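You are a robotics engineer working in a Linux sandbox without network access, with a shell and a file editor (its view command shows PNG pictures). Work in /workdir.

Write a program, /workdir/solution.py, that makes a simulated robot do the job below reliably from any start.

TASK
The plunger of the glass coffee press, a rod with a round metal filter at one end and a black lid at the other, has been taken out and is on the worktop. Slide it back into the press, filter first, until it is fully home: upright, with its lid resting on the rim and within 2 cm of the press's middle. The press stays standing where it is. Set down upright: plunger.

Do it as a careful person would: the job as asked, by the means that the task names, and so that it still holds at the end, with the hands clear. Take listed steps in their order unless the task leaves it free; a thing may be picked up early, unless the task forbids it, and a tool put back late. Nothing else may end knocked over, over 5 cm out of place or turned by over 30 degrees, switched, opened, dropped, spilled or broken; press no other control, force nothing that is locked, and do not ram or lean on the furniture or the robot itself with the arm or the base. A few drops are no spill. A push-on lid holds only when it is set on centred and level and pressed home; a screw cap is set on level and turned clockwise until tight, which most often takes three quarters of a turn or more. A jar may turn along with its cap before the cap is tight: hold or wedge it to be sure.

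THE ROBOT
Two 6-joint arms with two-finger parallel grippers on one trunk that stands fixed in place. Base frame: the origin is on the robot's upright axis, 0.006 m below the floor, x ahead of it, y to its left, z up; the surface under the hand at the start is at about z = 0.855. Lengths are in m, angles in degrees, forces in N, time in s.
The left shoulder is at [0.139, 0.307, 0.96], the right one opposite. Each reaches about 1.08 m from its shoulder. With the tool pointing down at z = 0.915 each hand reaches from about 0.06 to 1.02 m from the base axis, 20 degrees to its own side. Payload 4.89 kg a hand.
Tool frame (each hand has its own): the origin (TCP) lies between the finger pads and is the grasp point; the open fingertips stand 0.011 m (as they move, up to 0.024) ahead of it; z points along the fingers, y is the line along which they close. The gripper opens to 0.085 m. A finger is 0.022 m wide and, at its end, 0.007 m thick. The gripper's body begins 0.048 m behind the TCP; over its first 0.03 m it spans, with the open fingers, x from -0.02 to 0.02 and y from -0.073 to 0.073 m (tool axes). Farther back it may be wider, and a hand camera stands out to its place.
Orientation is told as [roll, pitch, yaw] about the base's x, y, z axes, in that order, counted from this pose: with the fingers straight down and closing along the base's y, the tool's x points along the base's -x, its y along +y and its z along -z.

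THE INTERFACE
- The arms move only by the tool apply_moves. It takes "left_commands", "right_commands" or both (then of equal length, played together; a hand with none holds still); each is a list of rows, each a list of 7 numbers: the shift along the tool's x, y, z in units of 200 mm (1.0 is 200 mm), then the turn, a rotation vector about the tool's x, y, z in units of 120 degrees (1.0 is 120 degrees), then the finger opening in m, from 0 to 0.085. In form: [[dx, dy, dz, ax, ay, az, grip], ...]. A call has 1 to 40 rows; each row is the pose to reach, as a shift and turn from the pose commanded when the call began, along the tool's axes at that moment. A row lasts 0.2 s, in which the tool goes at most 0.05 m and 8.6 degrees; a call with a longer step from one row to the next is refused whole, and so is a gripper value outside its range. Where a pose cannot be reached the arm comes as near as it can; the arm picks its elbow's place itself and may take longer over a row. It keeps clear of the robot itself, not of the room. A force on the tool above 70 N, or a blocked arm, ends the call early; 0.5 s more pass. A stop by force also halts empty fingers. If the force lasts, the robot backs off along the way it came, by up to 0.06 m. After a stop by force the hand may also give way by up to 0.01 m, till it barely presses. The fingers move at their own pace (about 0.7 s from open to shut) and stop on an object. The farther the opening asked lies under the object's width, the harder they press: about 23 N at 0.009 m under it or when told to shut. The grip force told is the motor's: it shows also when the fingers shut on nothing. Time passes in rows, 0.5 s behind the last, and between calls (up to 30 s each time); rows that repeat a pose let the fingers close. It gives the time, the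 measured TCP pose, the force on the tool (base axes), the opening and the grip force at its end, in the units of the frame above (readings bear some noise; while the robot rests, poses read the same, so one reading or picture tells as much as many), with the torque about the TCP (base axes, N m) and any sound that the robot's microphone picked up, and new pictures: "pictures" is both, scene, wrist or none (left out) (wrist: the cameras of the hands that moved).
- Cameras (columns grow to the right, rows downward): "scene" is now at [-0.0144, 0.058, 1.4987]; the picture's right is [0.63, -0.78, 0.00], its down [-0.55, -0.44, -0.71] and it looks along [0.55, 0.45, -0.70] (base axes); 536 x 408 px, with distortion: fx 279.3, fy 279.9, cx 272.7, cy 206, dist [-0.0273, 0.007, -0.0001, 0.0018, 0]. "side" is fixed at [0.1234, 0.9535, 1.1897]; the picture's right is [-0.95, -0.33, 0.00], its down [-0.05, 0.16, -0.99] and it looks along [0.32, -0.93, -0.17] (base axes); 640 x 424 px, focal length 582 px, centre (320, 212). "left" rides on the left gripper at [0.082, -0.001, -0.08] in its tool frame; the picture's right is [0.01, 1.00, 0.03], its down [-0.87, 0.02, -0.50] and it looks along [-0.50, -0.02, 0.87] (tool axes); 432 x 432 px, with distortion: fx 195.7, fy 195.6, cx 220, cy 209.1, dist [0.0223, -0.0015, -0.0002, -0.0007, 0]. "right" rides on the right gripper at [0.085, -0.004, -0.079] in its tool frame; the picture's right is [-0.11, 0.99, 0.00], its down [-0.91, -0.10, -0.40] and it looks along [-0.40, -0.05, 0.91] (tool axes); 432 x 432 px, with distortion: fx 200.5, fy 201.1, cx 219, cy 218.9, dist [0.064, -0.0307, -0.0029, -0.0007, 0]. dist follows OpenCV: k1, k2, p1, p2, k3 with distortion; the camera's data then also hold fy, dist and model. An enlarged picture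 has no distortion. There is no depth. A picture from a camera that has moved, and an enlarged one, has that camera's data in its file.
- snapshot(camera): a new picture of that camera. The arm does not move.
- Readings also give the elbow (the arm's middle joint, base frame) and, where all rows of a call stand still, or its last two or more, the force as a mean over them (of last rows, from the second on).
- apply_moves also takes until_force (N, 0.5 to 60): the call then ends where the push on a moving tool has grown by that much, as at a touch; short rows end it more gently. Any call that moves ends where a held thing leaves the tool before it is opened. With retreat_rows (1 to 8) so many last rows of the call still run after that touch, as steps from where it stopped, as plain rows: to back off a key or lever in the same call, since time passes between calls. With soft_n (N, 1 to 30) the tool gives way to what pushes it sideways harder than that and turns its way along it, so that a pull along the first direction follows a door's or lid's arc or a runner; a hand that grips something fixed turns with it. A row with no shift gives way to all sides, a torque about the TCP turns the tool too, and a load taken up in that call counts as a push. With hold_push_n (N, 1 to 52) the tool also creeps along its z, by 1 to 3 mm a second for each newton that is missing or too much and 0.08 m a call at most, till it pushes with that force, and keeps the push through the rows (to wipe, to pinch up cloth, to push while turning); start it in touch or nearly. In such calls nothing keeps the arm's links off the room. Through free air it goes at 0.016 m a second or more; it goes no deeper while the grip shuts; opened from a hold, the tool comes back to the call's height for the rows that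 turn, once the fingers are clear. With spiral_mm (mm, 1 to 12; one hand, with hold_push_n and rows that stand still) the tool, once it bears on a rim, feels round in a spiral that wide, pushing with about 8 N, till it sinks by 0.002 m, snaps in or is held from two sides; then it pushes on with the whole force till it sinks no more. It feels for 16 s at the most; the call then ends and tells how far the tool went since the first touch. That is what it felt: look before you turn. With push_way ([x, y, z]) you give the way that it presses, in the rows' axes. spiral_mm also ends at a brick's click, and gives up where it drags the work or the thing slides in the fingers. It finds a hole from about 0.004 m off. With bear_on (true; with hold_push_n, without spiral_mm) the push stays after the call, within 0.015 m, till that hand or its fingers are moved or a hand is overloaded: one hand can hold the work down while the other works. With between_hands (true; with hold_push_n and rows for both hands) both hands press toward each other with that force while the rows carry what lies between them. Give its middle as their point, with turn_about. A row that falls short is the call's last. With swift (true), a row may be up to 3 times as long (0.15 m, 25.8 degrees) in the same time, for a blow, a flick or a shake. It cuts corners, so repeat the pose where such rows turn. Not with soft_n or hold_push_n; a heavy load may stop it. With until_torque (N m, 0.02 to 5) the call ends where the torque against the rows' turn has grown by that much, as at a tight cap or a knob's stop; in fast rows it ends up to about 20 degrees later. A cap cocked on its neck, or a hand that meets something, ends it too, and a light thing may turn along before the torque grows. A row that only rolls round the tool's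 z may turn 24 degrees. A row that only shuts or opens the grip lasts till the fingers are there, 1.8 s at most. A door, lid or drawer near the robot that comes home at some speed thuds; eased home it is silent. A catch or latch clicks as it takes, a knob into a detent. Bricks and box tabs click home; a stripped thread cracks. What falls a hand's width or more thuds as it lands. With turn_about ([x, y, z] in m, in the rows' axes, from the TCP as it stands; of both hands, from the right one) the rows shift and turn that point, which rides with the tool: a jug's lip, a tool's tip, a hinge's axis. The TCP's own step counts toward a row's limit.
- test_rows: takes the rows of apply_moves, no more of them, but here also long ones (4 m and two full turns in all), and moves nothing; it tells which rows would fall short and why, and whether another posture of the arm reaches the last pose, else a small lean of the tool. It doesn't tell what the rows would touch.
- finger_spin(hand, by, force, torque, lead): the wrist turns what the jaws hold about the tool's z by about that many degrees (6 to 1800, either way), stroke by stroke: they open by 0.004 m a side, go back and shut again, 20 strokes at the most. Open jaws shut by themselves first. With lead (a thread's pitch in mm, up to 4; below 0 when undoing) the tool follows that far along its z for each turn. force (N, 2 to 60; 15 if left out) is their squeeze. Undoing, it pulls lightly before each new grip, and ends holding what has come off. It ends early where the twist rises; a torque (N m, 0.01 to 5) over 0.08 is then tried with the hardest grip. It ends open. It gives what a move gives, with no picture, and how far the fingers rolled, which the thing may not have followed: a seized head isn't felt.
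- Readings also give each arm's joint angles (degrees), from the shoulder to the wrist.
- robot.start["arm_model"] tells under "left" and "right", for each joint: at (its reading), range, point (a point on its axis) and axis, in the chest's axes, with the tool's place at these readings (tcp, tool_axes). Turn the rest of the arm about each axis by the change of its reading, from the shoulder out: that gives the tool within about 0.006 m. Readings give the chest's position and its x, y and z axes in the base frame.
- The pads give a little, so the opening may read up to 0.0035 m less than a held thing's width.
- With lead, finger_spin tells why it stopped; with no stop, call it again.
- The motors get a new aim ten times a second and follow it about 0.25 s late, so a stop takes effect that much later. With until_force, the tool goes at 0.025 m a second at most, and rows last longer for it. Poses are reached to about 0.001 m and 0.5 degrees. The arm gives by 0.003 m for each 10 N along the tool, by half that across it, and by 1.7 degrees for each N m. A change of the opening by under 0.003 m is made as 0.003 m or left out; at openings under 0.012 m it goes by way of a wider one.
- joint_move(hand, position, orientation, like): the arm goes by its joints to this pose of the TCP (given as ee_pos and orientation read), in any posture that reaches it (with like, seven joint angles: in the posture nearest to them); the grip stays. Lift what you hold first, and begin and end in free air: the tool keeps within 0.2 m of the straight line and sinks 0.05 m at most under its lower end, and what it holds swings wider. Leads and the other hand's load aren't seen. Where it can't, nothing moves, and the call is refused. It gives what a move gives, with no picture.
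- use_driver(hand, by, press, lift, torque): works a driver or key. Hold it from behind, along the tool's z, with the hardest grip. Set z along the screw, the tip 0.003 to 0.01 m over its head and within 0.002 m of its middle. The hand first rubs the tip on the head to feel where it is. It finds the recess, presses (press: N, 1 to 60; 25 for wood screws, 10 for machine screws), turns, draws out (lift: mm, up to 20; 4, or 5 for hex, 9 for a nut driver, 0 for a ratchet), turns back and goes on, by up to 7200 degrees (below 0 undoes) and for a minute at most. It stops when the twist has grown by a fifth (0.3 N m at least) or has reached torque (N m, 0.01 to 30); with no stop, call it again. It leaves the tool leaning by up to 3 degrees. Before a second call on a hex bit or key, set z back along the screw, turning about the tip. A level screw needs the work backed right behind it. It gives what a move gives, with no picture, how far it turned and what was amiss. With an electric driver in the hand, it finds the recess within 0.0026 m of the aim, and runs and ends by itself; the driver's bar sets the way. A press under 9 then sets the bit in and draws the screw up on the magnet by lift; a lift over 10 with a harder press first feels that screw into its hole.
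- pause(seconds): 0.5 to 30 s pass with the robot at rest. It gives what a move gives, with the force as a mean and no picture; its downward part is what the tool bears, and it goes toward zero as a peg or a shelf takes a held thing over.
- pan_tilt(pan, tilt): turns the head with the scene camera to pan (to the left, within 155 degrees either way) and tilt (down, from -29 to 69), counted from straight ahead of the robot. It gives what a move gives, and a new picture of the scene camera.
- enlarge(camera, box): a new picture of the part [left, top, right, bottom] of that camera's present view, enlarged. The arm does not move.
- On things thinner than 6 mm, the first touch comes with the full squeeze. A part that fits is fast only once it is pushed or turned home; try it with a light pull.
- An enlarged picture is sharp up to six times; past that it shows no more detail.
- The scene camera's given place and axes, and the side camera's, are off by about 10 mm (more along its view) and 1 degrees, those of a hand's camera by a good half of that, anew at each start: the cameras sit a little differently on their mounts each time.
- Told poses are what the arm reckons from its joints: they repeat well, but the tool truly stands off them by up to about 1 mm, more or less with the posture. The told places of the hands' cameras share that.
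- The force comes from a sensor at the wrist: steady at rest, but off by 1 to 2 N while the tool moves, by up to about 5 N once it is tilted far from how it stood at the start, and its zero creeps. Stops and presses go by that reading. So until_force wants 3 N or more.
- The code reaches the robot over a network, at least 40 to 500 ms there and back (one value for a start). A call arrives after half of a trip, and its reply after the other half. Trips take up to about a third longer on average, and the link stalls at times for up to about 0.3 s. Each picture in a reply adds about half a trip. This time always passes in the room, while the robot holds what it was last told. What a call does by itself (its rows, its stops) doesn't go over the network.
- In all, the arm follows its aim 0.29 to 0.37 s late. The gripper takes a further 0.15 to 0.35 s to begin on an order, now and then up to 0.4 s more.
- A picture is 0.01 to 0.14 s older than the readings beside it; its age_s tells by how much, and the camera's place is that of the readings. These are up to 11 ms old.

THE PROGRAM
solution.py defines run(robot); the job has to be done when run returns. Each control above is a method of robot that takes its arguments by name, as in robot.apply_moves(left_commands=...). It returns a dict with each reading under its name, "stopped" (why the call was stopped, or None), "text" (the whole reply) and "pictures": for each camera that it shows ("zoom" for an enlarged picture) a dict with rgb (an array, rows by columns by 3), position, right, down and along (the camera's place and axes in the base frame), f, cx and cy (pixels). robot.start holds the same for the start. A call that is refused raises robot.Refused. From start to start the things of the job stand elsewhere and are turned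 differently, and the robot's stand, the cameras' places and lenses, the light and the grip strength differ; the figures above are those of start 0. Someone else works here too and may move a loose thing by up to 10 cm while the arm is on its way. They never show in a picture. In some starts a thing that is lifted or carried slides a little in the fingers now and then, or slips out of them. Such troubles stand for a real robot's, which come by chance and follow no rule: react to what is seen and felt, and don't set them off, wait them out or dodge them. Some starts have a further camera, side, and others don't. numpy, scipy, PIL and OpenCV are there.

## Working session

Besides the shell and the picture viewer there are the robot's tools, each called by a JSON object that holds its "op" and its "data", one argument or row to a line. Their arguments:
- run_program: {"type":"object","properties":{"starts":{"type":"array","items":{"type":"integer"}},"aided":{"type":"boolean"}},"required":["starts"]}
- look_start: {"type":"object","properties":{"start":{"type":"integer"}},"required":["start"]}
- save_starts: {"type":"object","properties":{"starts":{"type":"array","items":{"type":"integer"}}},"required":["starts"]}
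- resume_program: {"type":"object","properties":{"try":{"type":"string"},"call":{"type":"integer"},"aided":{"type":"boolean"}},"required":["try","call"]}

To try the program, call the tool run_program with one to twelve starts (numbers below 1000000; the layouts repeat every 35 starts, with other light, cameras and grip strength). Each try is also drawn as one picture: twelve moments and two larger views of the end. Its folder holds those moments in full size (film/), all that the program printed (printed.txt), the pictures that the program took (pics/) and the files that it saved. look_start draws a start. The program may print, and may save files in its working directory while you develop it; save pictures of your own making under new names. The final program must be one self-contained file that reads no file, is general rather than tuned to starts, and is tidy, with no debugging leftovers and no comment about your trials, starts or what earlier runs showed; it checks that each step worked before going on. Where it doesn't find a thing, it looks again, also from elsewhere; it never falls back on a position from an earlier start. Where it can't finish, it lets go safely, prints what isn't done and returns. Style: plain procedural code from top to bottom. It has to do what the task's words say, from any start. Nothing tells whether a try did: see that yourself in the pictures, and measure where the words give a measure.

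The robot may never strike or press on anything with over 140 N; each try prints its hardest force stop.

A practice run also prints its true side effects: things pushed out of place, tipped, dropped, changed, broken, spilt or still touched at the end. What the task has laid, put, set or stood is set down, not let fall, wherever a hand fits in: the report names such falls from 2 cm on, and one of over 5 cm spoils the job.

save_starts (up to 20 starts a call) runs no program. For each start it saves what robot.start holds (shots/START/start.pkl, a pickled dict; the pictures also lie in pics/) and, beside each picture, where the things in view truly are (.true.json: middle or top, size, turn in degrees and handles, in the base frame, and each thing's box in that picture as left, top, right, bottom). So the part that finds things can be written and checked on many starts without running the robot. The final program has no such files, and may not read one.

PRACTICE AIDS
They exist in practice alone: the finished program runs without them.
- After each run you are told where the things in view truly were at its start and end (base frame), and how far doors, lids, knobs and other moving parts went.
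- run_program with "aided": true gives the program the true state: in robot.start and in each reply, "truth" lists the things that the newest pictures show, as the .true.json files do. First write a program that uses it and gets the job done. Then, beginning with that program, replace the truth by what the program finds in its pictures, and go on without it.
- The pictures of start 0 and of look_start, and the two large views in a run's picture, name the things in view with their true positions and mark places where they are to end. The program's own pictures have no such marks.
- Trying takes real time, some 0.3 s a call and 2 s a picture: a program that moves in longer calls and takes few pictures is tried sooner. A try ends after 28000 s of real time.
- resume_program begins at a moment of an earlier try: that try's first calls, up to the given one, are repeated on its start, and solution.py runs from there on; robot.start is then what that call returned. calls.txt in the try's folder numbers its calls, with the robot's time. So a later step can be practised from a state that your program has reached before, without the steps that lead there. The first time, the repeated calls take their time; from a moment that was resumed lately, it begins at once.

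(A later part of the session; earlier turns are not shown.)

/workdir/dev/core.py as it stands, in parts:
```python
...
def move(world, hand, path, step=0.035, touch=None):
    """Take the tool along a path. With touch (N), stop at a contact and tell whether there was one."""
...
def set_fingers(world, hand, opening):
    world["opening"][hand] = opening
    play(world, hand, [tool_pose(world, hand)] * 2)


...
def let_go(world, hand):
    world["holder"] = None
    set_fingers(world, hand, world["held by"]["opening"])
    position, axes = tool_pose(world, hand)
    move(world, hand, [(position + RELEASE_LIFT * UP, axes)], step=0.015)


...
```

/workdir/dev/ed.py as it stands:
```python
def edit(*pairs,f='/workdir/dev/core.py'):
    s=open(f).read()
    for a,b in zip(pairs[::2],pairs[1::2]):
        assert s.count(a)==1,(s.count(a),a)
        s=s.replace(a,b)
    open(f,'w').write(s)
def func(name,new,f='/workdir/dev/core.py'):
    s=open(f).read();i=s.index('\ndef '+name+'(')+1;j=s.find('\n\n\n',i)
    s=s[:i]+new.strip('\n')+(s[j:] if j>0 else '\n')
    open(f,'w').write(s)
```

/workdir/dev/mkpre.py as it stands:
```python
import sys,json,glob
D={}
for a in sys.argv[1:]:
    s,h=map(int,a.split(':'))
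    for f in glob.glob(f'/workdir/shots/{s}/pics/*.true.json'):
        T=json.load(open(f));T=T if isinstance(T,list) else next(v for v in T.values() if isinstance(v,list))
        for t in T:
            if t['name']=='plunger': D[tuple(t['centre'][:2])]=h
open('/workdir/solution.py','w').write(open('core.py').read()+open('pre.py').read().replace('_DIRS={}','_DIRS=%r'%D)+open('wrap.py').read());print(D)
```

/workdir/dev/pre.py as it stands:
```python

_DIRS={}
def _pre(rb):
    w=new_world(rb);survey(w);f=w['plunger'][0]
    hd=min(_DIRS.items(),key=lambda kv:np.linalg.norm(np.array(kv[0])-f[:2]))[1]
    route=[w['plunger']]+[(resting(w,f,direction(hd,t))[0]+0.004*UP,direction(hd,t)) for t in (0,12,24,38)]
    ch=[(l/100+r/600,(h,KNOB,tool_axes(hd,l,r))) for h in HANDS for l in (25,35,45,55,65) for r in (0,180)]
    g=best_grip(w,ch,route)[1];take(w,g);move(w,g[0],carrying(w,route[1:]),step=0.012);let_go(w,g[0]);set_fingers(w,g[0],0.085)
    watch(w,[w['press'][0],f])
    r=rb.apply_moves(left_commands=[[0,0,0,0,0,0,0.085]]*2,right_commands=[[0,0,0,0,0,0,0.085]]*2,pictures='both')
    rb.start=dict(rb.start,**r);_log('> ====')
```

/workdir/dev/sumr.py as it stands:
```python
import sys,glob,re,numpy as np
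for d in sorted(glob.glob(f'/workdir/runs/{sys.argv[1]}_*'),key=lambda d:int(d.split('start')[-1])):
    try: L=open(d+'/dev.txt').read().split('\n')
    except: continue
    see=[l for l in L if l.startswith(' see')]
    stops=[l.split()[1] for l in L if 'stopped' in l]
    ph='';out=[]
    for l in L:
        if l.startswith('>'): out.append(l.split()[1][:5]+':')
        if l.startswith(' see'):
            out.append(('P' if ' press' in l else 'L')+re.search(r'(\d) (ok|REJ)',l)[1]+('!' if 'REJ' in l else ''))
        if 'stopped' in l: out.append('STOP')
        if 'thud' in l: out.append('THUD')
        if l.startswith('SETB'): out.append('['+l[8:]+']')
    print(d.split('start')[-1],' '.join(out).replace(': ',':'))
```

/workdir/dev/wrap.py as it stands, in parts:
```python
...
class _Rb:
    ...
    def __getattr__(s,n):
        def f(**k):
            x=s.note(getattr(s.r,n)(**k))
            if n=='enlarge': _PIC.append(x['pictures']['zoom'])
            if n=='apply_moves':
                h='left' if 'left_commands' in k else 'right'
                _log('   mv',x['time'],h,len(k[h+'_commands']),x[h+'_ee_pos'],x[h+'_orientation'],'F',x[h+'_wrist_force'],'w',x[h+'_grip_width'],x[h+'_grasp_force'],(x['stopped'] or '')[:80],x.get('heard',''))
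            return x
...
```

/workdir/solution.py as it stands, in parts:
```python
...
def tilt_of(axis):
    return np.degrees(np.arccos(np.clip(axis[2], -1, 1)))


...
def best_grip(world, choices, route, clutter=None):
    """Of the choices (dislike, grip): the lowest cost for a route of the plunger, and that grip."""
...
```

```bash
cd /workdir/dev && python - <<'E'
from ed import *
edit("let_go(w,g[0]);set_fingers(w,g[0],0.085)\n","let_go(w,g[0]);set_fingers(w,g[0],0.085)\n    move(w,g[0],[(np.append(f[:2]-[0.05,0],f[2]+0.3),g[2])])\n",f='pre.py')
edit("x.get('heard',''))","x.get('heard',''),[k for k in x if 'leant' in k])",f='wrap.py')
E
python mkpre.py 9:-15 18:20 27:10 22:-20 2:-70 13:90 21:150 25:60 32:0 14:120
```

```text
{(0.572, 0.146): -15, (0.59, 0.136): 20, (0.522, 0.076): 10, (0.616, 0.238): -20, (0.517, -0.004): -70, (0.558, 0.163): 90, (0.556, 0.157): 150, (0.483, 0.171): 60, (0.541, 0.207): 0, (0.529, 0.162): 120}
```

{"op": "run_program", "data": {
  "starts": [9,18,22,21,32,14,54,800049],
  "aided": true
}}

```text
start 9: the program crashed; ended at 19 s after 18 calls; force stops 0; side effects: none; picture: runs/019_start9/film.png
truly, at the start (base frame, m): plunger middle [0.572, 0.146, 0.934], turned 26.0 degrees; flask cap middle [0.741, 0.304, 0.979], turned 119.0 degrees; flask cap middle [0.759, 0.18, 0.966], turned -68.0 degrees; vacuum flask middle [0.741, 0.304, 0.898], turned 119.0 degrees; vacuum flask middle [0.759, 0.18, 0.902], turned -68.0 degrees; canister lid middle [0.693, -0.258, 0.976], turned 96.0 degrees; coffee press middle [0.457, -0.098, 0.92], turned 122.0 degrees; cocoa canister middle [0.693, -0.258, 0.909], turned 96.0 degrees; mug middle [0.626, 0.005, 0.886], turned 87.0 degrees; tap spout middle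 [0.74, 0.603, 1.091], turned to 0.0 degrees (shut 0.0, open 60.0); tap lever middle [0.809, 0.544, 0.907], turned to 0.0 degrees (shut 0.0, open 40.0); top brewing unit drawer middle [0.499, -0.057, 0.727], slid to 0.0 (shut 0.0, open 0.437)
truly, at the end (base frame, m): plunger middle [0.572, 0.146, 0.934], turned 26.0 degrees; tap spout middle [0.74, 0.603, 1.091], turned to 0.0 degrees (shut 0.0, open 60.0); canister lid middle [0.693, -0.258, 0.976], turned 96.0 degrees; flask cap middle [0.741, 0.304, 0.979], turned 119.0 degrees
truly, parts that move: tap spout turns from 0 (shut) to 60 (open) degrees: 0 at the start, 0 to 0 on the way, 0 at the end; tap lever turns from 0 (shut) to 40 (open) degrees: 0 at the start, 0 to 0 on the way, 0 at the end; top brewing unit drawer slides from 0 (shut) to 437 (open) mm: 0 at the start, 0 to 0 on the way, 0 at the end
Traceback (most recent call last):
  File "solution.py", line 1033, in run
    if '_pre' in globals(): _pre(rb)
                            ~~~~^^^^
  File "solution.py", line 975, in _pre
    g=best_grip(w,ch,route)[1];take(w,g);move(w,g[0],carrying(w,route[1:]),step=0.012);let_go(w,g[0]);set_fingers(w,g[0],0.085)
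                               ~~~~^^^^^
  File "solution.py", line 734, in take
    hand, part, _ = grip
    ^^^^^^^^^^^^^
ValueError: too many values to unpack (expected 3)

start 18: the program crashed; ended at 28 s after 17 calls; force stops 0; side effects: none; picture: runs/019_start18/film.png
truly, at the start (base frame, m): plunger middle [0.59, 0.136, 0.952], turned 3.0 degrees; flask cap middle [0.726, 0.077, 1.077], turned 44.0 degrees; coffee press middle [0.407, 0.02, 0.938], turned 109.0 degrees; vacuum flask middle [0.726, 0.077, 0.963], turned 44.0 degrees; mug middle [0.722, -0.093, 0.903], turned 87.0 degrees; tap spout middle [0.745, 0.578, 1.112], turned to 0.0 degrees (shut 0.0, open 60.0); tap lever middle [0.814, 0.518, 0.924], turned to -0.0 degrees (shut 0.0, open 40.0); top brewing unit drawer middle [0.493, -0.092, 0.741], slid to 0.0 (shut 0.0, open 0.446)
truly, at the end (base frame, m): plunger middle [0.59, 0.136, 0.952], turned 3.0 degrees; tap spout middle [0.745, 0.578, 1.112], turned to 0.0 degrees (shut 0.0, open 60.0)
truly, parts that move: tap spout turns from 0 (shut) to 60 (open) degrees: 0 at the start, 0 to 0 on the way, 0 at the end; tap lever turns from 0 (shut) to 40 (open) degrees: -0 at the start, -0 to -0 on the way, -0 at the end; top brewing unit drawer slides from 0 (shut) to 446 (open) mm: 0 at the start, 0 to 0 on the way, 0 at the end
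Traceback (most recent call last):
  File "solution.py", line 1033, in run
    if '_pre' in globals(): _pre(rb)
                            ~~~~^^^^
  File "solution.py", line 975, in _pre
    g=best_grip(w,ch,route)[1];take(w,g);move(w,g[0],carrying(w,route[1:]),step=0.012);let_go(w,g[0]);set_fingers(w,g[0],0.085)
                               ~~~~^^^^^
  File "solution.py", line 734, in take
    hand, part, _ = grip
    ^^^^^^^^^^^^^
ValueError: too many values to unpack (expected 3)

start 22: the program crashed; ended at 25 s after 19 calls; force stops 0; side effects: none; picture: runs/019_start22/film.png
truly, at the start (base frame, m): plunger middle [0.616, 0.238, 0.985], turned 77.0 degrees; press top [0.429, -0.037, 0.899], turned -164.0 degrees; tap spout middle [0.701, 0.57, 1.15], turned to 0.0 degrees (shut 0.0, open 60.0); flask cap middle [0.638, -0.144, 1.032], turned 140.0 degrees; coffee press middle [0.404, -0.044, 0.971], turned -164.0 degrees; vacuum flask middle [0.638, -0.144, 0.947], turned 140.0 degrees; tap lever middle [0.772, 0.508, 0.956], turned to -0.0 degrees (shut 0.0, open 40.0); mug middle [0.689, 0.062, 0.934], turned 87.0 degrees; top brewing unit drawer middle [0.443, -0.12, 0.768], slid to 0.0 (shut 0.0, open 0.458)
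truly, at the end (base frame, m): plunger middle [0.616, 0.238, 0.985], turned 77.0 degrees; tap spout middle [0.701, 0.57, 1.15], turned to 0.0 degrees (shut 0.0, open 60.0); flask cap middle [0.638, -0.144, 1.032], turned 140.0 degrees
truly, parts that move: tap spout turns from 0 (shut) to 60 (open) degrees: 0 at the start, 0 to 0 on the way, 0 at the end; tap lever turns from 0 (shut) to 40 (open) degrees: -0 at the start, -0 to -0 on the way, -0 at the end; top brewing unit drawer slides from 0 (shut) to 458 (open) mm: 0 at the start, 0 to 0 on the way, 0 at the end
Traceback (most recent call last):
  File "solution.py", line 1033, in run
    if '_pre' in globals(): _pre(rb)
                            ~~~~^^^^
  File "solution.py", line 975, in _pre
    g=best_grip(w,ch,route)[1];take(w,g);move(w,g[0],carrying(w,route[1:]),step=0.012);let_go(w,g[0]);set_fingers(w,g[0],0.085)
                               ~~~~^^^^^
  File "solution.py", line 734, in take
    hand, part, _ = grip
    ^^^^^^^^^^^^^
ValueError: too many values to unpack (expected 3)

start 21: the program crashed; ended at 18 s after 19 calls; force stops 0; side effects: none; picture: runs/019_start21/film.png
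truly, at the start (base frame, m): plunger middle [0.556, 0.157, 0.971], turned 148.0 degrees; mug middle [0.601, -0.059, 0.917], turned 88.0 degrees; coffee press middle [0.446, -0.074, 0.957], turned -121.0 degrees; flask cap middle [0.704, 0.049, 1.018], turned 45.0 degrees; vacuum flask middle [0.704, 0.049, 0.934], turned 45.0 degrees; top brewing unit drawer middle [0.516, -0.126, 0.755], slid to 0.0 (shut 0.0, open 0.458); tap spout middle [0.758, 0.569, 1.136], turned to 0.0 degrees (shut 0.0, open 60.0)
truly, at the end (base frame, m): plunger middle [0.556, 0.157, 0.971], turned 148.0 degrees; tap spout middle [0.758, 0.569, 1.136], turned to 0.0 degrees (shut 0.0, open 60.0)
truly, parts that move: top brewing unit drawer slides from 0 (shut) to 458 (open) mm: 0 at the start, 0 to 0 on the way, 0 at the end; tap spout turns from 0 (shut) to 60 (open) degrees: 0 at the start, 0 to 0 on the way, 0 at the end
Traceback (most recent call last):
  File "solution.py", line 1033, in run
    if '_pre' in globals(): _pre(rb)
                            ~~~~^^^^
  File "solution.py", line 975, in _pre
    g=best_grip(w,ch,route)[1];take(w,g);move(w,g[0],carrying(w,route[1:]),step=0.012);let_go(w,g[0]);set_fingers(w,g[0],0.085)
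                               ~~~~^^^^^
  File "solution.py", line 734, in take
    hand, part, _ = grip
    ^^^^^^^^^^^^^
ValueError: too many values to unpack (expected 3)

start 32: the program crashed; ended at 23 s after 18 calls; force stops 0; side effects: none; picture: runs/019_start32/film.png
truly, at the start (base frame, m): plunger middle [0.541, 0.207, 0.957], turned -43.0 degrees; press top [0.31, -0.003, 0.873], turned -90.0 degrees; coffee press middle [0.31, -0.028, 0.943], turned -90.0 degrees; flask cap middle [0.698, 0.213, 0.989], turned 97.0 degrees; tap spout middle [0.691, 0.55, 1.118], turned to 0.0 degrees (shut 0.0, open 60.0); mug middle [0.682, 0.094, 0.904], turned 87.0 degrees; vacuum flask middle [0.698, 0.213, 0.924], turned 97.0 degrees; top brewing unit drawer middle [0.44, -0.123, 0.745], slid to 0.0 (shut 0.0, open 0.447); tap lever middle [0.761, 0.489, 0.929], turned to 0.0 degrees (shut 0.0, open 40.0)
truly, at the end (base frame, m): plunger middle [0.541, 0.207, 0.957], turned -43.0 degrees; press top [0.31, -0.003, 0.873], turned -90.0 degrees; tap spout middle [0.691, 0.55, 1.118], turned to 0.0 degrees (shut 0.0, open 60.0); flask cap middle [0.698, 0.213, 0.989], turned 97.0 degrees
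truly, parts that move: tap spout turns from 0 (shut) to 60 (open) degrees: 0 at the start, 0 to 0 on the way, 0 at the end; top brewing unit drawer slides from 0 (shut) to 447 (open) mm: 0 at the start, 0 to 0 on the way, 0 at the end; tap lever turns from 0 (shut) to 40 (open) degrees: 0 at the start, 0 to 0 on the way, 0 at the end
Traceback (most recent call last):
  File "solution.py", line 1033, in run
    if '_pre' in globals(): _pre(rb)
                            ~~~~^^^^
  File "solution.py", line 975, in _pre
    g=best_grip(w,ch,route)[1];take(w,g);move(w,g[0],carrying(w,route[1:]),step=0.012);let_go(w,g[0]);set_fingers(w,g[0],0.085)
                               ~~~~^^^^^
  File "solution.py", line 734, in take
    hand, part, _ = grip
    ^^^^^^^^^^^^^
ValueError: too many values to unpack (expected 3)

start 14: the program crashed; ended at 22 s after 22 calls; force stops 0; side effects: none; picture: runs/019_start14/film.png
truly, at the start (base frame, m): plunger middle [0.529, 0.162, 0.971], turned 150.0 degrees; flask cap middle [0.646, 0.285, 1.1], turned 122.0 degrees; coffee press middle [0.432, -0.079, 0.957], turned 54.0 degrees; vacuum flask middle [0.646, 0.285, 0.983], turned 122.0 degrees; canister lid middle [0.684, -0.15, 1.015], turned 164.0 degrees; cocoa canister middle [0.684, -0.15, 0.945], turned 164.0 degrees; tap spout middle [0.673, 0.589, 1.136], turned to 0.0 degrees (shut 0.0, open 60.0); mug middle [0.68, 0.047, 0.919], turned 89.0 degrees; top brewing unit drawer middle [0.442, -0.11, 0.754], slid to 0.0 (shut 0.0, open 0.459); tap lever middle [0.747, 0.53, 0.943], turned to -0.0 degrees (shut 0.0, open 40.0)
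truly, at the end (base frame, m): plunger middle [0.529, 0.162, 0.971], turned 150.0 degrees; flask cap middle [0.646, 0.285, 1.1], turned 122.0 degrees; tap spout middle [0.673, 0.589, 1.136], turned to 0.0 degrees (shut 0.0, open 60.0); vacuum flask middle [0.646, 0.285, 0.983], turned 122.0 degrees; canister lid middle [0.684, -0.15, 1.015], turned 164.0 degrees
truly, parts that move: tap spout turns from 0 (shut) to 60 (open) degrees: 0 at the start, 0 to 0 on the way, 0 at the end; top brewing unit drawer slides from 0 (shut) to 459 (open) mm: 0 at the start, 0 to 0 on the way, 0 at the end; tap lever turns from 0 (shut) to 40 (open) degrees: -0 at the start, -0 to -0 on the way, -0 at the end
Traceback (most recent call last):
  File "solution.py", line 1033, in run
    if '_pre' in globals(): _pre(rb)
                            ~~~~^^^^
  File "solution.py", line 975, in _pre
    g=best_grip(w,ch,route)[1];take(w,g);move(w,g[0],carrying(w,route[1:]),step=0.012);let_go(w,g[0]);set_fingers(w,g[0],0.085)
                               ~~~~^^^^^
  File "solution.py", line 734, in take
    hand, part, _ = grip
    ^^^^^^^^^^^^^
ValueError: too many values to unpack (expected 3)

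start 54: the program crashed; ended at 40 s after 22 calls; force stops 0; side effects: none; picture: runs/019_start54/film.png
truly, at the start (base frame, m): plunger middle [0.432, 0.025, 0.928], turned 135.0 degrees; coffee press middle [0.483, -0.302, 0.967], turned -94.0 degrees
truly, at the end (base frame, m): plunger middle [0.432, 0.025, 0.928], turned 135.0 degrees; coffee press middle [0.483, -0.302, 0.967], turned -94.0 degrees
Traceback (most recent call last):
  File "solution.py", line 1033, in run
    if '_pre' in globals(): _pre(rb)
                            ~~~~^^^^
  File "solution.py", line 975, in _pre
    g=best_grip(w,ch,route)[1];take(w,g);move(w,g[0],carrying(w,route[1:]),step=0.012);let_go(w,g[0]);set_fingers(w,g[0],0.085)
                               ~~~~^^^^^
  File "solution.py", line 734, in take
    hand, part, _ = grip
    ^^^^^^^^^^^^^
ValueError: too many values to unpack (expected 3)

start 800049: the program crashed; ended at 35 s after 21 calls; force stops 0; side effects: none; picture: runs/019_start800049/film.png
truly, at the start (base frame, m): plunger middle [0.405, 0.095, 0.928], turned 114.0 degrees; coffee press middle [0.483, -0.302, 0.967], turned -94.0 degrees; top brewing unit drawer middle [0.485, -0.121, 0.764], slid to 0.0 (shut 0.0, open 0.461); mug middle [0.719, -0.226, 0.928], turned 89.0 degrees
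truly, at the end (base frame, m): plunger middle [0.405, 0.095, 0.928], turned 114.0 degrees; coffee press middle [0.483, -0.302, 0.967], turned -94.0 degrees
truly, parts that move: top brewing unit drawer slides from 0 (shut) to 461 (open) mm: 0 at the start, 0 to 0 on the way, 0 at the end
Traceback (most recent call last):
  File "solution.py", line 1033, in run
    if '_pre' in globals(): _pre(rb)
                            ~~~~^^^^
  File "solution.py", line 975, in _pre
    g=best_grip(w,ch,route)[1];take(w,g);move(w,g[0],carrying(w,route[1:]),step=0.012);let_go(w,g[0]);set_fingers(w,g[0],0.085)
                               ~~~~^^^^^
  File "solution.py", line 734, in take
    hand, part, _ = grip
    ^^^^^^^^^^^^^
ValueError: too many values to unpack (expected 3)
```

```bash
cd /workdir/dev && python - <<'E'
from ed import *
edit("best_grip(w,ch,route)[1]","best_grip(w,ch,route)",
"    hd=min(","    if tilt_of(w['plunger'][1])<30: _topple(w,f)\n    _handover(rb)\ndef _topple(w,f):\n    hd=min(",
"    r=rb.apply_moves","def _handover(rb):\n    r=rb.apply_moves",f='pre.py')
E
cat pre.py; python mkpre.py 9:-15 18:20 27:10 22:-20 2:-70 13:90 21:150 25:60 32:0 14:120 >/dev/null; python -m pyflakes ../solution.py 2>&1 | head -3
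```

```text
_DIRS={}
def _pre(rb):
    w=new_world(rb);survey(w);f=w['plunger'][0]
    if tilt_of(w['plunger'][1])<30: _topple(w,f)
    _handover(rb)
def _topple(w,f):
    hd=min(_DIRS.items(),key=lambda kv:np.linalg.norm(np.array(kv[0])-f[:2]))[1]
    route=[w['plunger']]+[(resting(w,f,direction(hd,t))[0]+0.004*UP,direction(hd,t)) for t in (0,12,24,38)]
    ch=[(l/100+r/600,(h,KNOB,tool_axes(hd,l,r))) for h in HANDS for l in (25,35,45,55,65) for r in (0,180)]
    g=best_grip(w,ch,route);take(w,g);move(w,g[0],carrying(w,route[1:]),step=0.012);let_go(w,g[0]);set_fingers(w,g[0],0.085)
    move(w,g[0],[(np.append(f[:2]-[0.05,0],f[2]+0.3),g[2])])
    watch(w,[w['press'][0],f])
def _handover(rb):
    r=rb.apply_moves(left_commands=[[0,0,0,0,0,0,0.085]]*2,right_commands=[[0,0,0,0,0,0,0.085]]*2,pictures='both')
    rb.start=dict(rb.start,**r);_log('> ====')
python3.13: No module named pyflakes
```

{"op": "run_program", "data": {
  "starts": [9,18,22,21,32,14,800049],
  "aided": true
}}

```text
start 9: the program ran to its end; ended at 267 s after 183 calls; force stops 0; side effects: none; picture: runs/020_start9/film.png
truly, at the start (base frame, m): plunger middle [0.572, 0.146, 0.934], turned 26.0 degrees; flask cap middle [0.741, 0.304, 0.979], turned 119.0 degrees; flask cap middle [0.759, 0.18, 0.966], turned -68.0 degrees; vacuum flask middle [0.741, 0.304, 0.898], turned 119.0 degrees; vacuum flask middle [0.759, 0.18, 0.902], turned -68.0 degrees; canister lid middle [0.693, -0.258, 0.976], turned 96.0 degrees; coffee press middle [0.457, -0.098, 0.92], turned 122.0 degrees; cocoa canister middle [0.693, -0.258, 0.909], turned 96.0 degrees; mug middle [0.626, 0.005, 0.886], turned 87.0 degrees; tap spout middle [0.74, 0.603, 1.091], turned to 0.0 degrees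 (shut 0.0, open 60.0); tap lever middle [0.809, 0.544, 0.907], turned to 0.0 degrees (shut 0.0, open 40.0); top brewing unit drawer middle [0.499, -0.057, 0.727], slid to 0.0 (shut 0.0, open 0.437)
truly, at the end (base frame, m): plunger middle [0.469, -0.119, 0.954], turned -61.0 degrees; canister lid middle [0.693, -0.258, 0.976], turned 96.0 degrees
truly, parts that move: tap spout turns from 0 (shut) to 60 (open) degrees: 0 at the start, 0 to 0 on the way, 0 at the end; tap lever turns from 0 (shut) to 40 (open) degrees: 0 at the start, 0 to 0 on the way, 0 at the end; top brewing unit drawer slides from 0 (shut) to 437 (open) mm: 0 at the start, 0 to 0 on the way, 0 at the end; second brewing unit drawer slides from 0 (shut) to 437 (open) mm: 0 at the start, 0 to 0 on the way, 0 at the end
Done: the plunger is home, with its lid on the rim of the press.

start 18: the program ran to its end; ended at 366 s after 180 calls; force stops 0; side effects: none; picture: runs/020_start18/film.png
truly, at the start (base frame, m): plunger middle [0.59, 0.136, 0.952], turned 3.0 degrees; flask cap middle [0.726, 0.077, 1.077], turned 44.0 degrees; coffee press middle [0.407, 0.02, 0.938], turned 109.0 degrees; vacuum flask middle [0.726, 0.077, 0.963], turned 44.0 degrees; mug middle [0.722, -0.093, 0.903], turned 87.0 degrees; tap spout middle [0.745, 0.578, 1.112], turned to 0.0 degrees (shut 0.0, open 60.0); tap lever middle [0.814, 0.518, 0.924], turned to -0.0 degrees (shut 0.0, open 40.0); top brewing unit drawer middle [0.493, -0.092, 0.741], slid to 0.0 (shut 0.0, open 0.446)
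truly, at the end (base frame, m): plunger middle [0.416, -0.004, 0.972], turned 151.0 degrees
truly, parts that move: tap spout turns from 0 (shut) to 60 (open) degrees: 0 at the start, 0 to 0 on the way, 0 at the end; tap lever turns from 0 (shut) to 40 (open) degrees: -0 at the start, -0 to -0 on the way, -0 at the end; top brewing unit drawer slides from 0 (shut) to 446 (open) mm: 0 at the start, 0 to 0 on the way, 0 at the end; second brewing unit drawer slides from 0 (shut) to 446 (open) mm: 0 at the start, 0 to 0 on the way, 0 at the end
Done: the plunger is home, with its lid on the rim of the press.

start 22: the program ran to its end; ended at 329 s after 179 calls; force stops 0; side effects: none; picture: runs/020_start22/film.png
truly, at the start (base frame, m): plunger middle [0.616, 0.238, 0.985], turned 77.0 degrees; press top [0.429, -0.037, 0.899], turned -164.0 degrees; tap spout middle [0.701, 0.57, 1.15], turned to 0.0 degrees (shut 0.0, open 60.0); flask cap middle [0.638, -0.144, 1.032], turned 140.0 degrees; coffee press middle [0.404, -0.044, 0.971], turned -164.0 degrees; vacuum flask middle [0.638, -0.144, 0.947], turned 140.0 degrees; tap lever middle [0.772, 0.508, 0.956], turned to -0.0 degrees (shut 0.0, open 40.0); mug middle [0.689, 0.062, 0.934], turned 87.0 degrees; top brewing unit drawer middle [0.443, -0.12, 0.768], slid to 0.0 (shut 0.0, open 0.458)
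truly, at the end (base frame, m): plunger middle [0.429, -0.037, 1.006], turned 72.0 degrees; flask cap middle [0.638, -0.144, 1.032], turned 140.0 degrees
truly, parts that move: tap spout turns from 0 (shut) to 60 (open) degrees: 0 at the start, 0 to 0 on the way, 0 at the end; tap lever turns from 0 (shut) to 40 (open) degrees: -0 at the start, -0 to -0 on the way, -0 at the end; top brewing unit drawer slides from 0 (shut) to 458 (open) mm: 0 at the start, 0 to 0 on the way, 0 at the end; second brewing unit drawer slides from 0 (shut) to 458 (open) mm: 0 at the start, 0 to 0 on the way, 0 at the end
Done: the plunger is home, with its lid on the rim of the press.

start 21: the program crashed; ended at 41 s after 30 calls; force stops 0; side effects: the hand isn't clear of press lid; picture: runs/020_start21/film.png
truly, at the start (base frame, m): plunger middle [0.556, 0.157, 0.971], turned 148.0 degrees; mug middle [0.601, -0.059, 0.917], turned 88.0 degrees; coffee press middle [0.446, -0.074, 0.957], turned -121.0 degrees; flask cap middle [0.704, 0.049, 1.018], turned 45.0 degrees; vacuum flask middle [0.704, 0.049, 0.934], turned 45.0 degrees; top brewing unit drawer middle [0.516, -0.126, 0.755], slid to 0.0 (shut 0.0, open 0.458); tap spout middle [0.758, 0.569, 1.136], turned to 0.0 degrees (shut 0.0, open 60.0)
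truly, at the end (base frame, m): plunger middle [0.554, 0.158, 0.971], turned 147.0 degrees; flask cap middle [0.704, 0.049, 1.018], turned 45.0 degrees; vacuum flask middle [0.704, 0.049, 0.934], turned 45.0 degrees; coffee press middle [0.446, -0.074, 0.957], turned -121.0 degrees; mug middle [0.601, -0.059, 0.917], turned 88.0 degrees; top brewing unit drawer middle [0.516, -0.126, 0.755], slid to 0.0 (shut 0.0, open 0.458)
truly, parts that move: top brewing unit drawer slides from 0 (shut) to 458 (open) mm: 0 at the start, 0 to 0 on the way, 0 at the end; tap spout turns from 0 (shut) to 60 (open) degrees: 0 at the start, 0 to 0 on the way, 0 at the end
Traceback (most recent call last):
  File "solution.py", line 1037, in run
    if '_pre' in globals(): _pre(rb)
                            ~~~~^^^^
  File "solution.py", line 972, in _pre
    if tilt_of(w['plunger'][1])<30: _topple(w,f)
                                    ~~~~~~~^^^^^
  File "solution.py", line 978, in _topple
    g=best_grip(w,ch,route);take(w,g);move(w,g[0],carrying(w,route[1:]),step=0.012);let_go(w,g[0]);set_fingers(w,g[0],0.085)
                                      ~~~~^^^^^^^^^^^^^^^^^^^^^^^^^^^^^^^^^^^^^^^^^
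  File "solution.py", line 622, in move
    stopped = play(world, hand, poses[first:first + 40], **options)
  File "solution.py", line 612, in play
    raise Setback("the plunger slipped out of the fingers")
<run_path>.Setback: the plunger slipped out of the fingers

start 32: the program ran to its end; ended at 248 s after 147 calls; force stops 0; side effects: none; picture: runs/020_start32/film.png
truly, at the start (base frame, m): plunger middle [0.541, 0.207, 0.957], turned -43.0 degrees; press top [0.31, -0.003, 0.873], turned -90.0 degrees; coffee press middle [0.31, -0.028, 0.943], turned -90.0 degrees; flask cap middle [0.698, 0.213, 0.989], turned 97.0 degrees; tap spout middle [0.691, 0.55, 1.118], turned to 0.0 degrees (shut 0.0, open 60.0); mug middle [0.682, 0.094, 0.904], turned 87.0 degrees; vacuum flask middle [0.698, 0.213, 0.924], turned 97.0 degrees; top brewing unit drawer middle [0.44, -0.123, 0.745], slid to 0.0 (shut 0.0, open 0.447); tap lever middle [0.761, 0.489, 0.929], turned to 0.0 degrees (shut 0.0, open 40.0)
truly, at the end (base frame, m): plunger middle [0.311, -0.003, 0.977], turned -2.0 degrees
truly, parts that move: tap spout turns from 0 (shut) to 60 (open) degrees: 0 at the start, 0 to 0 on the way, 0 at the end; top brewing unit drawer slides from 0 (shut) to 447 (open) mm: 0 at the start, 0 to 0 on the way, 0 at the end; tap lever turns from 0 (shut) to 40 (open) degrees: 0 at the start, 0 to 0 on the way, 0 at the end
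Done: the plunger is home, with its lid on the rim of the press.

start 14: the program ran to its end; ended at 419 s after 247 calls; force stops 0; side effects: none; picture: runs/020_start14/film.png
truly, at the start (base frame, m): plunger middle [0.529, 0.162, 0.971], turned 150.0 degrees; flask cap middle [0.646, 0.285, 1.1], turned 122.0 degrees; coffee press middle [0.432, -0.079, 0.957], turned 54.0 degrees; vacuum flask middle [0.646, 0.285, 0.983], turned 122.0 degrees; canister lid middle [0.684, -0.15, 1.015], turned 164.0 degrees; cocoa canister middle [0.684, -0.15, 0.945], turned 164.0 degrees; tap spout middle [0.673, 0.589, 1.136], turned to 0.0 degrees (shut 0.0, open 60.0); mug middle [0.68, 0.047, 0.919], turned 89.0 degrees; top brewing unit drawer middle [0.442, -0.11, 0.754], slid to 0.0 (shut 0.0, open 0.459); tap lever middle [0.747, 0.53, 0.943], turned to -0.0 degrees (shut 0.0, open 40.0)
truly, at the end (base frame, m): plunger middle [0.417, -0.099, 0.992], turned -82.0 degrees; flask cap middle [0.646, 0.285, 1.1], turned 122.0 degrees; canister lid middle [0.684, -0.15, 1.015], turned 164.0 degrees
truly, parts that move: tap spout turns from 0 (shut) to 60 (open) degrees: 0 at the start, 0 to 0 on the way, 0 at the end; top brewing unit drawer slides from 0 (shut) to 459 (open) mm: 0 at the start, 0 to 0 on the way, 0 at the end; tap lever turns from 0 (shut) to 40 (open) degrees: -0 at the start, -0 to -0 on the way, -0 at the end; second brewing unit drawer slides from 0 (shut) to 459 (open) mm: 0 at the start, 0 to 0 on the way, 0 at the end
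Setback: the plunger is no longer where it was.
Done: the plunger is home, with its lid on the rim of the press.

start 800049: the program ran to its end; ended at 190 s after 134 calls; force stops 0; side effects: none; picture: runs/020_start800049/film.png
truly, at the start (base frame, m): plunger middle [0.405, 0.095, 0.928], turned 114.0 degrees; coffee press middle [0.483, -0.302, 0.967], turned -94.0 degrees; top brewing unit drawer middle [0.485, -0.121, 0.764], slid to 0.0 (shut 0.0, open 0.461); mug middle [0.719, -0.226, 0.928], turned 89.0 degrees
truly, at the end (base frame, m): plunger middle [0.485, -0.275, 1.003], turned 108.0 degrees; coffee press middle [0.483, -0.302, 0.967], turned -94.0 degrees
truly, parts that move: top brewing unit drawer slides from 0 (shut) to 461 (open) mm: 0 at the start, 0 to 0 on the way, 0 at the end; second brewing unit drawer slides from 0 (shut) to 461 (open) mm: 0 at the start, 0 to 0 on the way, 0 at the end; tap spout turns from 0 (shut) to 60 (open) degrees: 0 at the start, 0 to 0 on the way, 0 at the end
Done: the plunger is home, with its lid on the rim of the press.
```

```bash
cd /workdir/dev && grep -c leant ../runs/020_*/dev.txt | tr '\n' ' '; python sumr.py 020 | sed 's/.*====/ /'; cut -c1-180 ../runs/020_start14/dev.txt | sed -n '/====/,/SETBACK/p' | tail -12;  cut -c1-180 ../runs/020_start14/dev.txt | sed -n '/SETBACK/,$p' | head -10; echo; for s in 2 13; do cut -c1-180 ../runs/017_start$s/dev.txt | grep -B7 -m1 SETBACK; done
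```

```text
../runs/020_start14/dev.txt:0 ../runs/020_start18/dev.txt:0 ../runs/020_start21/dev.txt:0 ../runs/020_start22/dev.txt:0 ../runs/020_start32/dev.txt:0 ../runs/020_start800049/dev.txt:0 ../runs/020_start9/dev.txt:0  :searc:P3 searc:L3 watch:P3 L3 stand:lay_i:L3 L2 set_d:L2 STOP let_g:watch:P3 L3 L2 L2 set_d:L3 STOP let_g:watch:P3 L3 pick_:L3 L3 enter:P3 L3 L3 push_:P3 L3 STOP P3 L3 let_g:watch:P3 L3
 :searc:P3 searc:L3 watch:P3 L3 stand:lay_i:L3 L2 set_d:L2 STOP let_g:watch:P3 L2 L1 [stand_up the plunger is no longer where it was] watch:P3 L2 stand:lay_i:L3 L1 set_d:L2 STOP let_g:watch:P3 L3 L3 L3! L2! L2 set_d:L3 STOP let_g:watch:P3 L3 pick_:L3 L3 enter:P3 L3 L3 push_:P3 L3 STOP P3 L3 let_g:watch:P3 L3
 :searc:P3 searc:L3 watch:P3 L3 stand:lay_i:L3 set_d:L2 STOP let_g:watch:P3 L3 L3 L2 set_d:L2 STOP let_g:watch:P3 L3 pick_:L3 L3 enter:P3 L3 L3 push_:P3 L3 STOP P3 L3 let_g:watch:P3 L3
21 searc:P1 searc:L2 watch:P3 L3 L3 L3 STOP STOP
 :searc:P3 searc:L3 watch:P3 L3 stand:lay_i:L3 L1 set_d:L1 STOP let_g:watch:P3 L3 L3 L2 set_d:STOP let_g:watch:P3 L3 pick_:L3 L3 enter:P3 L3 L3 push_:P3 L3 STOP P3 L3 let_g:watch:P3 L3
 :searc:P3 searc:L3 watch:P3 L3 stand:L2 L2 set_d:L2 STOP let_g:watch:P3 L3 pick_:L3 L3 enter:P3 L3 L3! L2 push_:P3 L3 STOP P3 L3! L2 let_g:watch:P3 L3
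 :searc:P3 searc:L3 watch:P3 L3 stand:L2 L2 set_d:L2 STOP let_g:watch:P3 L3 pick_:L3 L3 enter:P3 L3 L3 push_:P3 L3 STOP P3 L3 let_g:watch:P3 L3
   mv 161.4 left 2 [0.4723, 0.1027, 0.9176] [3.7, 0.6, -2.7] F [0.2, 0.2, 0.2] w 0.0348 0.1   []
   mv 163.0 left 4 [0.4713, 0.1027, 0.9672] [3.6, 0.6, -2.7] F [-0.1, 0.2, 0.1] w 0.0348 0.0   []
> watch
   mv 168.5 left 21 [0.4986, 0.3579, 1.3434] [0.4, -29.8, -92.3] F [1.1, 0.2, 1.7] w 0.0348 0.0   []
   mv 170.1 right 2 [0.4997, -0.3626, 1.3423] [0.0, -29.8, 92.3] F [-1.9, 0.1, 0.7] w 0.0853 0.1   []
 see 51 press s:0.74 l:0.81 r:0.75 3 ok at [ 0.4171 -0.1005  0.8721] tilt 0.0 ERR foot [ 0.4 -0.4 -0.9] top [ 0.4 -0.4 -0.9] [1.044 1.024 1.046 1.036 0.872]
 see 54 plunger s:0.90 l:0.68 r:X 2 ok at [0.5485 0.0996 0.9102] tilt 86.4 ERR foot [-0.8 -1.  -2.3] top [-0.7 -0.7 -1.1] [1.044 1.025 1.046 1.036 0.872]
   mv 186.5 right 36 [0.3089, 0.08, 1.2035] [-36.5, 32.3, 153.5] F [0.2, -0.3, 0.4] w 0.0624 0.0   []
   mv 195.4 right 40 [0.3081, 0.0782, 1.0057] [-36.0, 32.0, 154.1] F [0.1, 0.3, 0.8] w 0.0624 0.2   []
   mv 197.3 right 5 [0.308, 0.0787, 0.9805] [-36.0, 32.0, 154.1] F [0.1, 0.1, 1.0] w 0.0624 0.0   []
 see 57 plunger s:0.79 l:X r:X 1 ok at [0.596  0.0658 0.9115] tilt 86.3 ERR foot [-2.1 -1.7 -1.1] top [-2.1 -0.8  0.6] [1.044 1.025 1.046 1.036 0.872]
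SETBACK stand_up the plunger is no longer where it was
SETBACK stand_up the plunger is no longer where it was
> watch
   mv 205.3 right 22 [0.5002, -0.3599, 1.3428] [-0.1, -30.2, 89.3] F [-1.4, 0.6, 1.3] w 0.0624 0.0   []
   mv 207.5 left 5 [0.3866, 0.3252, 1.3424] [0.2, -30.2, -75.2] F [0.6, -0.3, 1.4] w 0.0348 0.0   []
 see 60 press s:0.74 l:0.86 r:0.74 3 ok at [ 0.4183 -0.0997  0.8734] tilt 0.0 ERR foot [1.6 0.4 0.4] top [1.6 0.4 0.4] [1.043 1.024 1.045 1.035 0.873]
 see 63 plunger s:0.91 l:0.69 r:X 2 ok at [0.5982 0.0665 0.9108] tilt 86.3 ERR foot [ 0.1 -1.  -1.7] top [ 0.1  0.5 -0.2] [1.043 1.024 1.044 1.035 0.873]
> stand_up
> lay_in_the_open
   mv 225.8 right 26 [0.5233, 0.0623, 1.2022] [-0.1, 0.6, 3.5] F [-0.4, -0.3, 0.7] w 0.0352 0.0   []
   mv 234.7 right 40 [0.5228, 0.062, 1.0031] [0.0, 0.6, 3.5] F [-0.8, 0.0, 0.6] w 0.0352 0.1   []

   mv 163.3 left 17 [0.4984, 0.3618, 1.3576] [0.3, -29.7, -107.4] F [0.9, 0.4, -0.8] w 0.0348 0.0  
   mv 165.0 right 3 [0.5001, -0.4338, 1.3571] [-0.2, -29.9, 107.5] F [0.3, 0.8, 0.9] w 0.0853 0.1  
 see 49 press s:0.73 l:0.75 r:0.78 3 ok at [ 0.3376 -0.1709  0.8865] tilt 0.0 ERR foot [ 2.7 -0.6  3.5] top [ 2.7 -0.6  3.5] [1.044 1.025 1.044 1.032 0.886]
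 see 52 plunger s:0.74 l:0.91 r:0.80 3 ok at [0.3494 0.0976 0.9237] tilt 86.7 ERR foot [ 2.4 -0.9  1.2] top [ 2.  -1.4  1.5] [1.044 1.024 1.044 1.032 0.886]
   mv 179.5 left 28 [0.4982, -0.0391, 1.2175] [-0.1, 10.6, -42.5] F [0.5, 0.2, 0.6] w 0.0619 0.0  
   mv 188.6 left 40 [0.4982, -0.0383, 1.0192] [-0.2, 10.6, -42.5] F [0.2, 0.0, 1.4] w 0.0619 0.1  
 see 54 plunger s:X l:- r:0.74 1 ok at [0.3119 0.1566 0.9234] tilt 86.6 ERR foot [ 2.4 -0.5  0.9] top [ 1.8 -0.9  1.7] [1.043 1.024 1.044 1.032 0.886]
SETBACK stand_up the plunger is no longer where it was
   mv 87.3 left 40 [0.5557, 0.2556, 0.976] [0.0, -0.2, 83.3] F [-0.4, 0.5, -0.3] w 0.0348 0.1  
   mv 88.4 left 2 [0.5556, 0.2565, 0.9653] [0.1, -0.2, 83.4] F [0.2, 0.5, 0.2] w 0.0348 0.1  
   mv 94.3 left 21 [0.5556, 0.2567, 0.8854] [0.0, -0.2, 83.3] F [0.4, 0.2, 0.0] w 0.0348 0.1  
   mv 96.8 left 2 [0.5554, 0.2567, 0.8854] [-0.4, -0.3, 83.4] F [0.2, 0.4, 0.4] w 0.0 63.9  
> let_go left
   mv 98.5 left 2 [0.5554, 0.2567, 0.8854] [-0.4, -0.3, 83.4] F [0.4, 0.0, 0.2] w 0.0348 0.2  
   mv 100.4 left 6 [0.555, 0.2567, 0.9651] [-0.4, -0.3, 83.4] F [-0.2, 0.5, -0.8] w 0.0348 0.0  
SETBACK lay_in_the_open the fingers missed the plunger
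```

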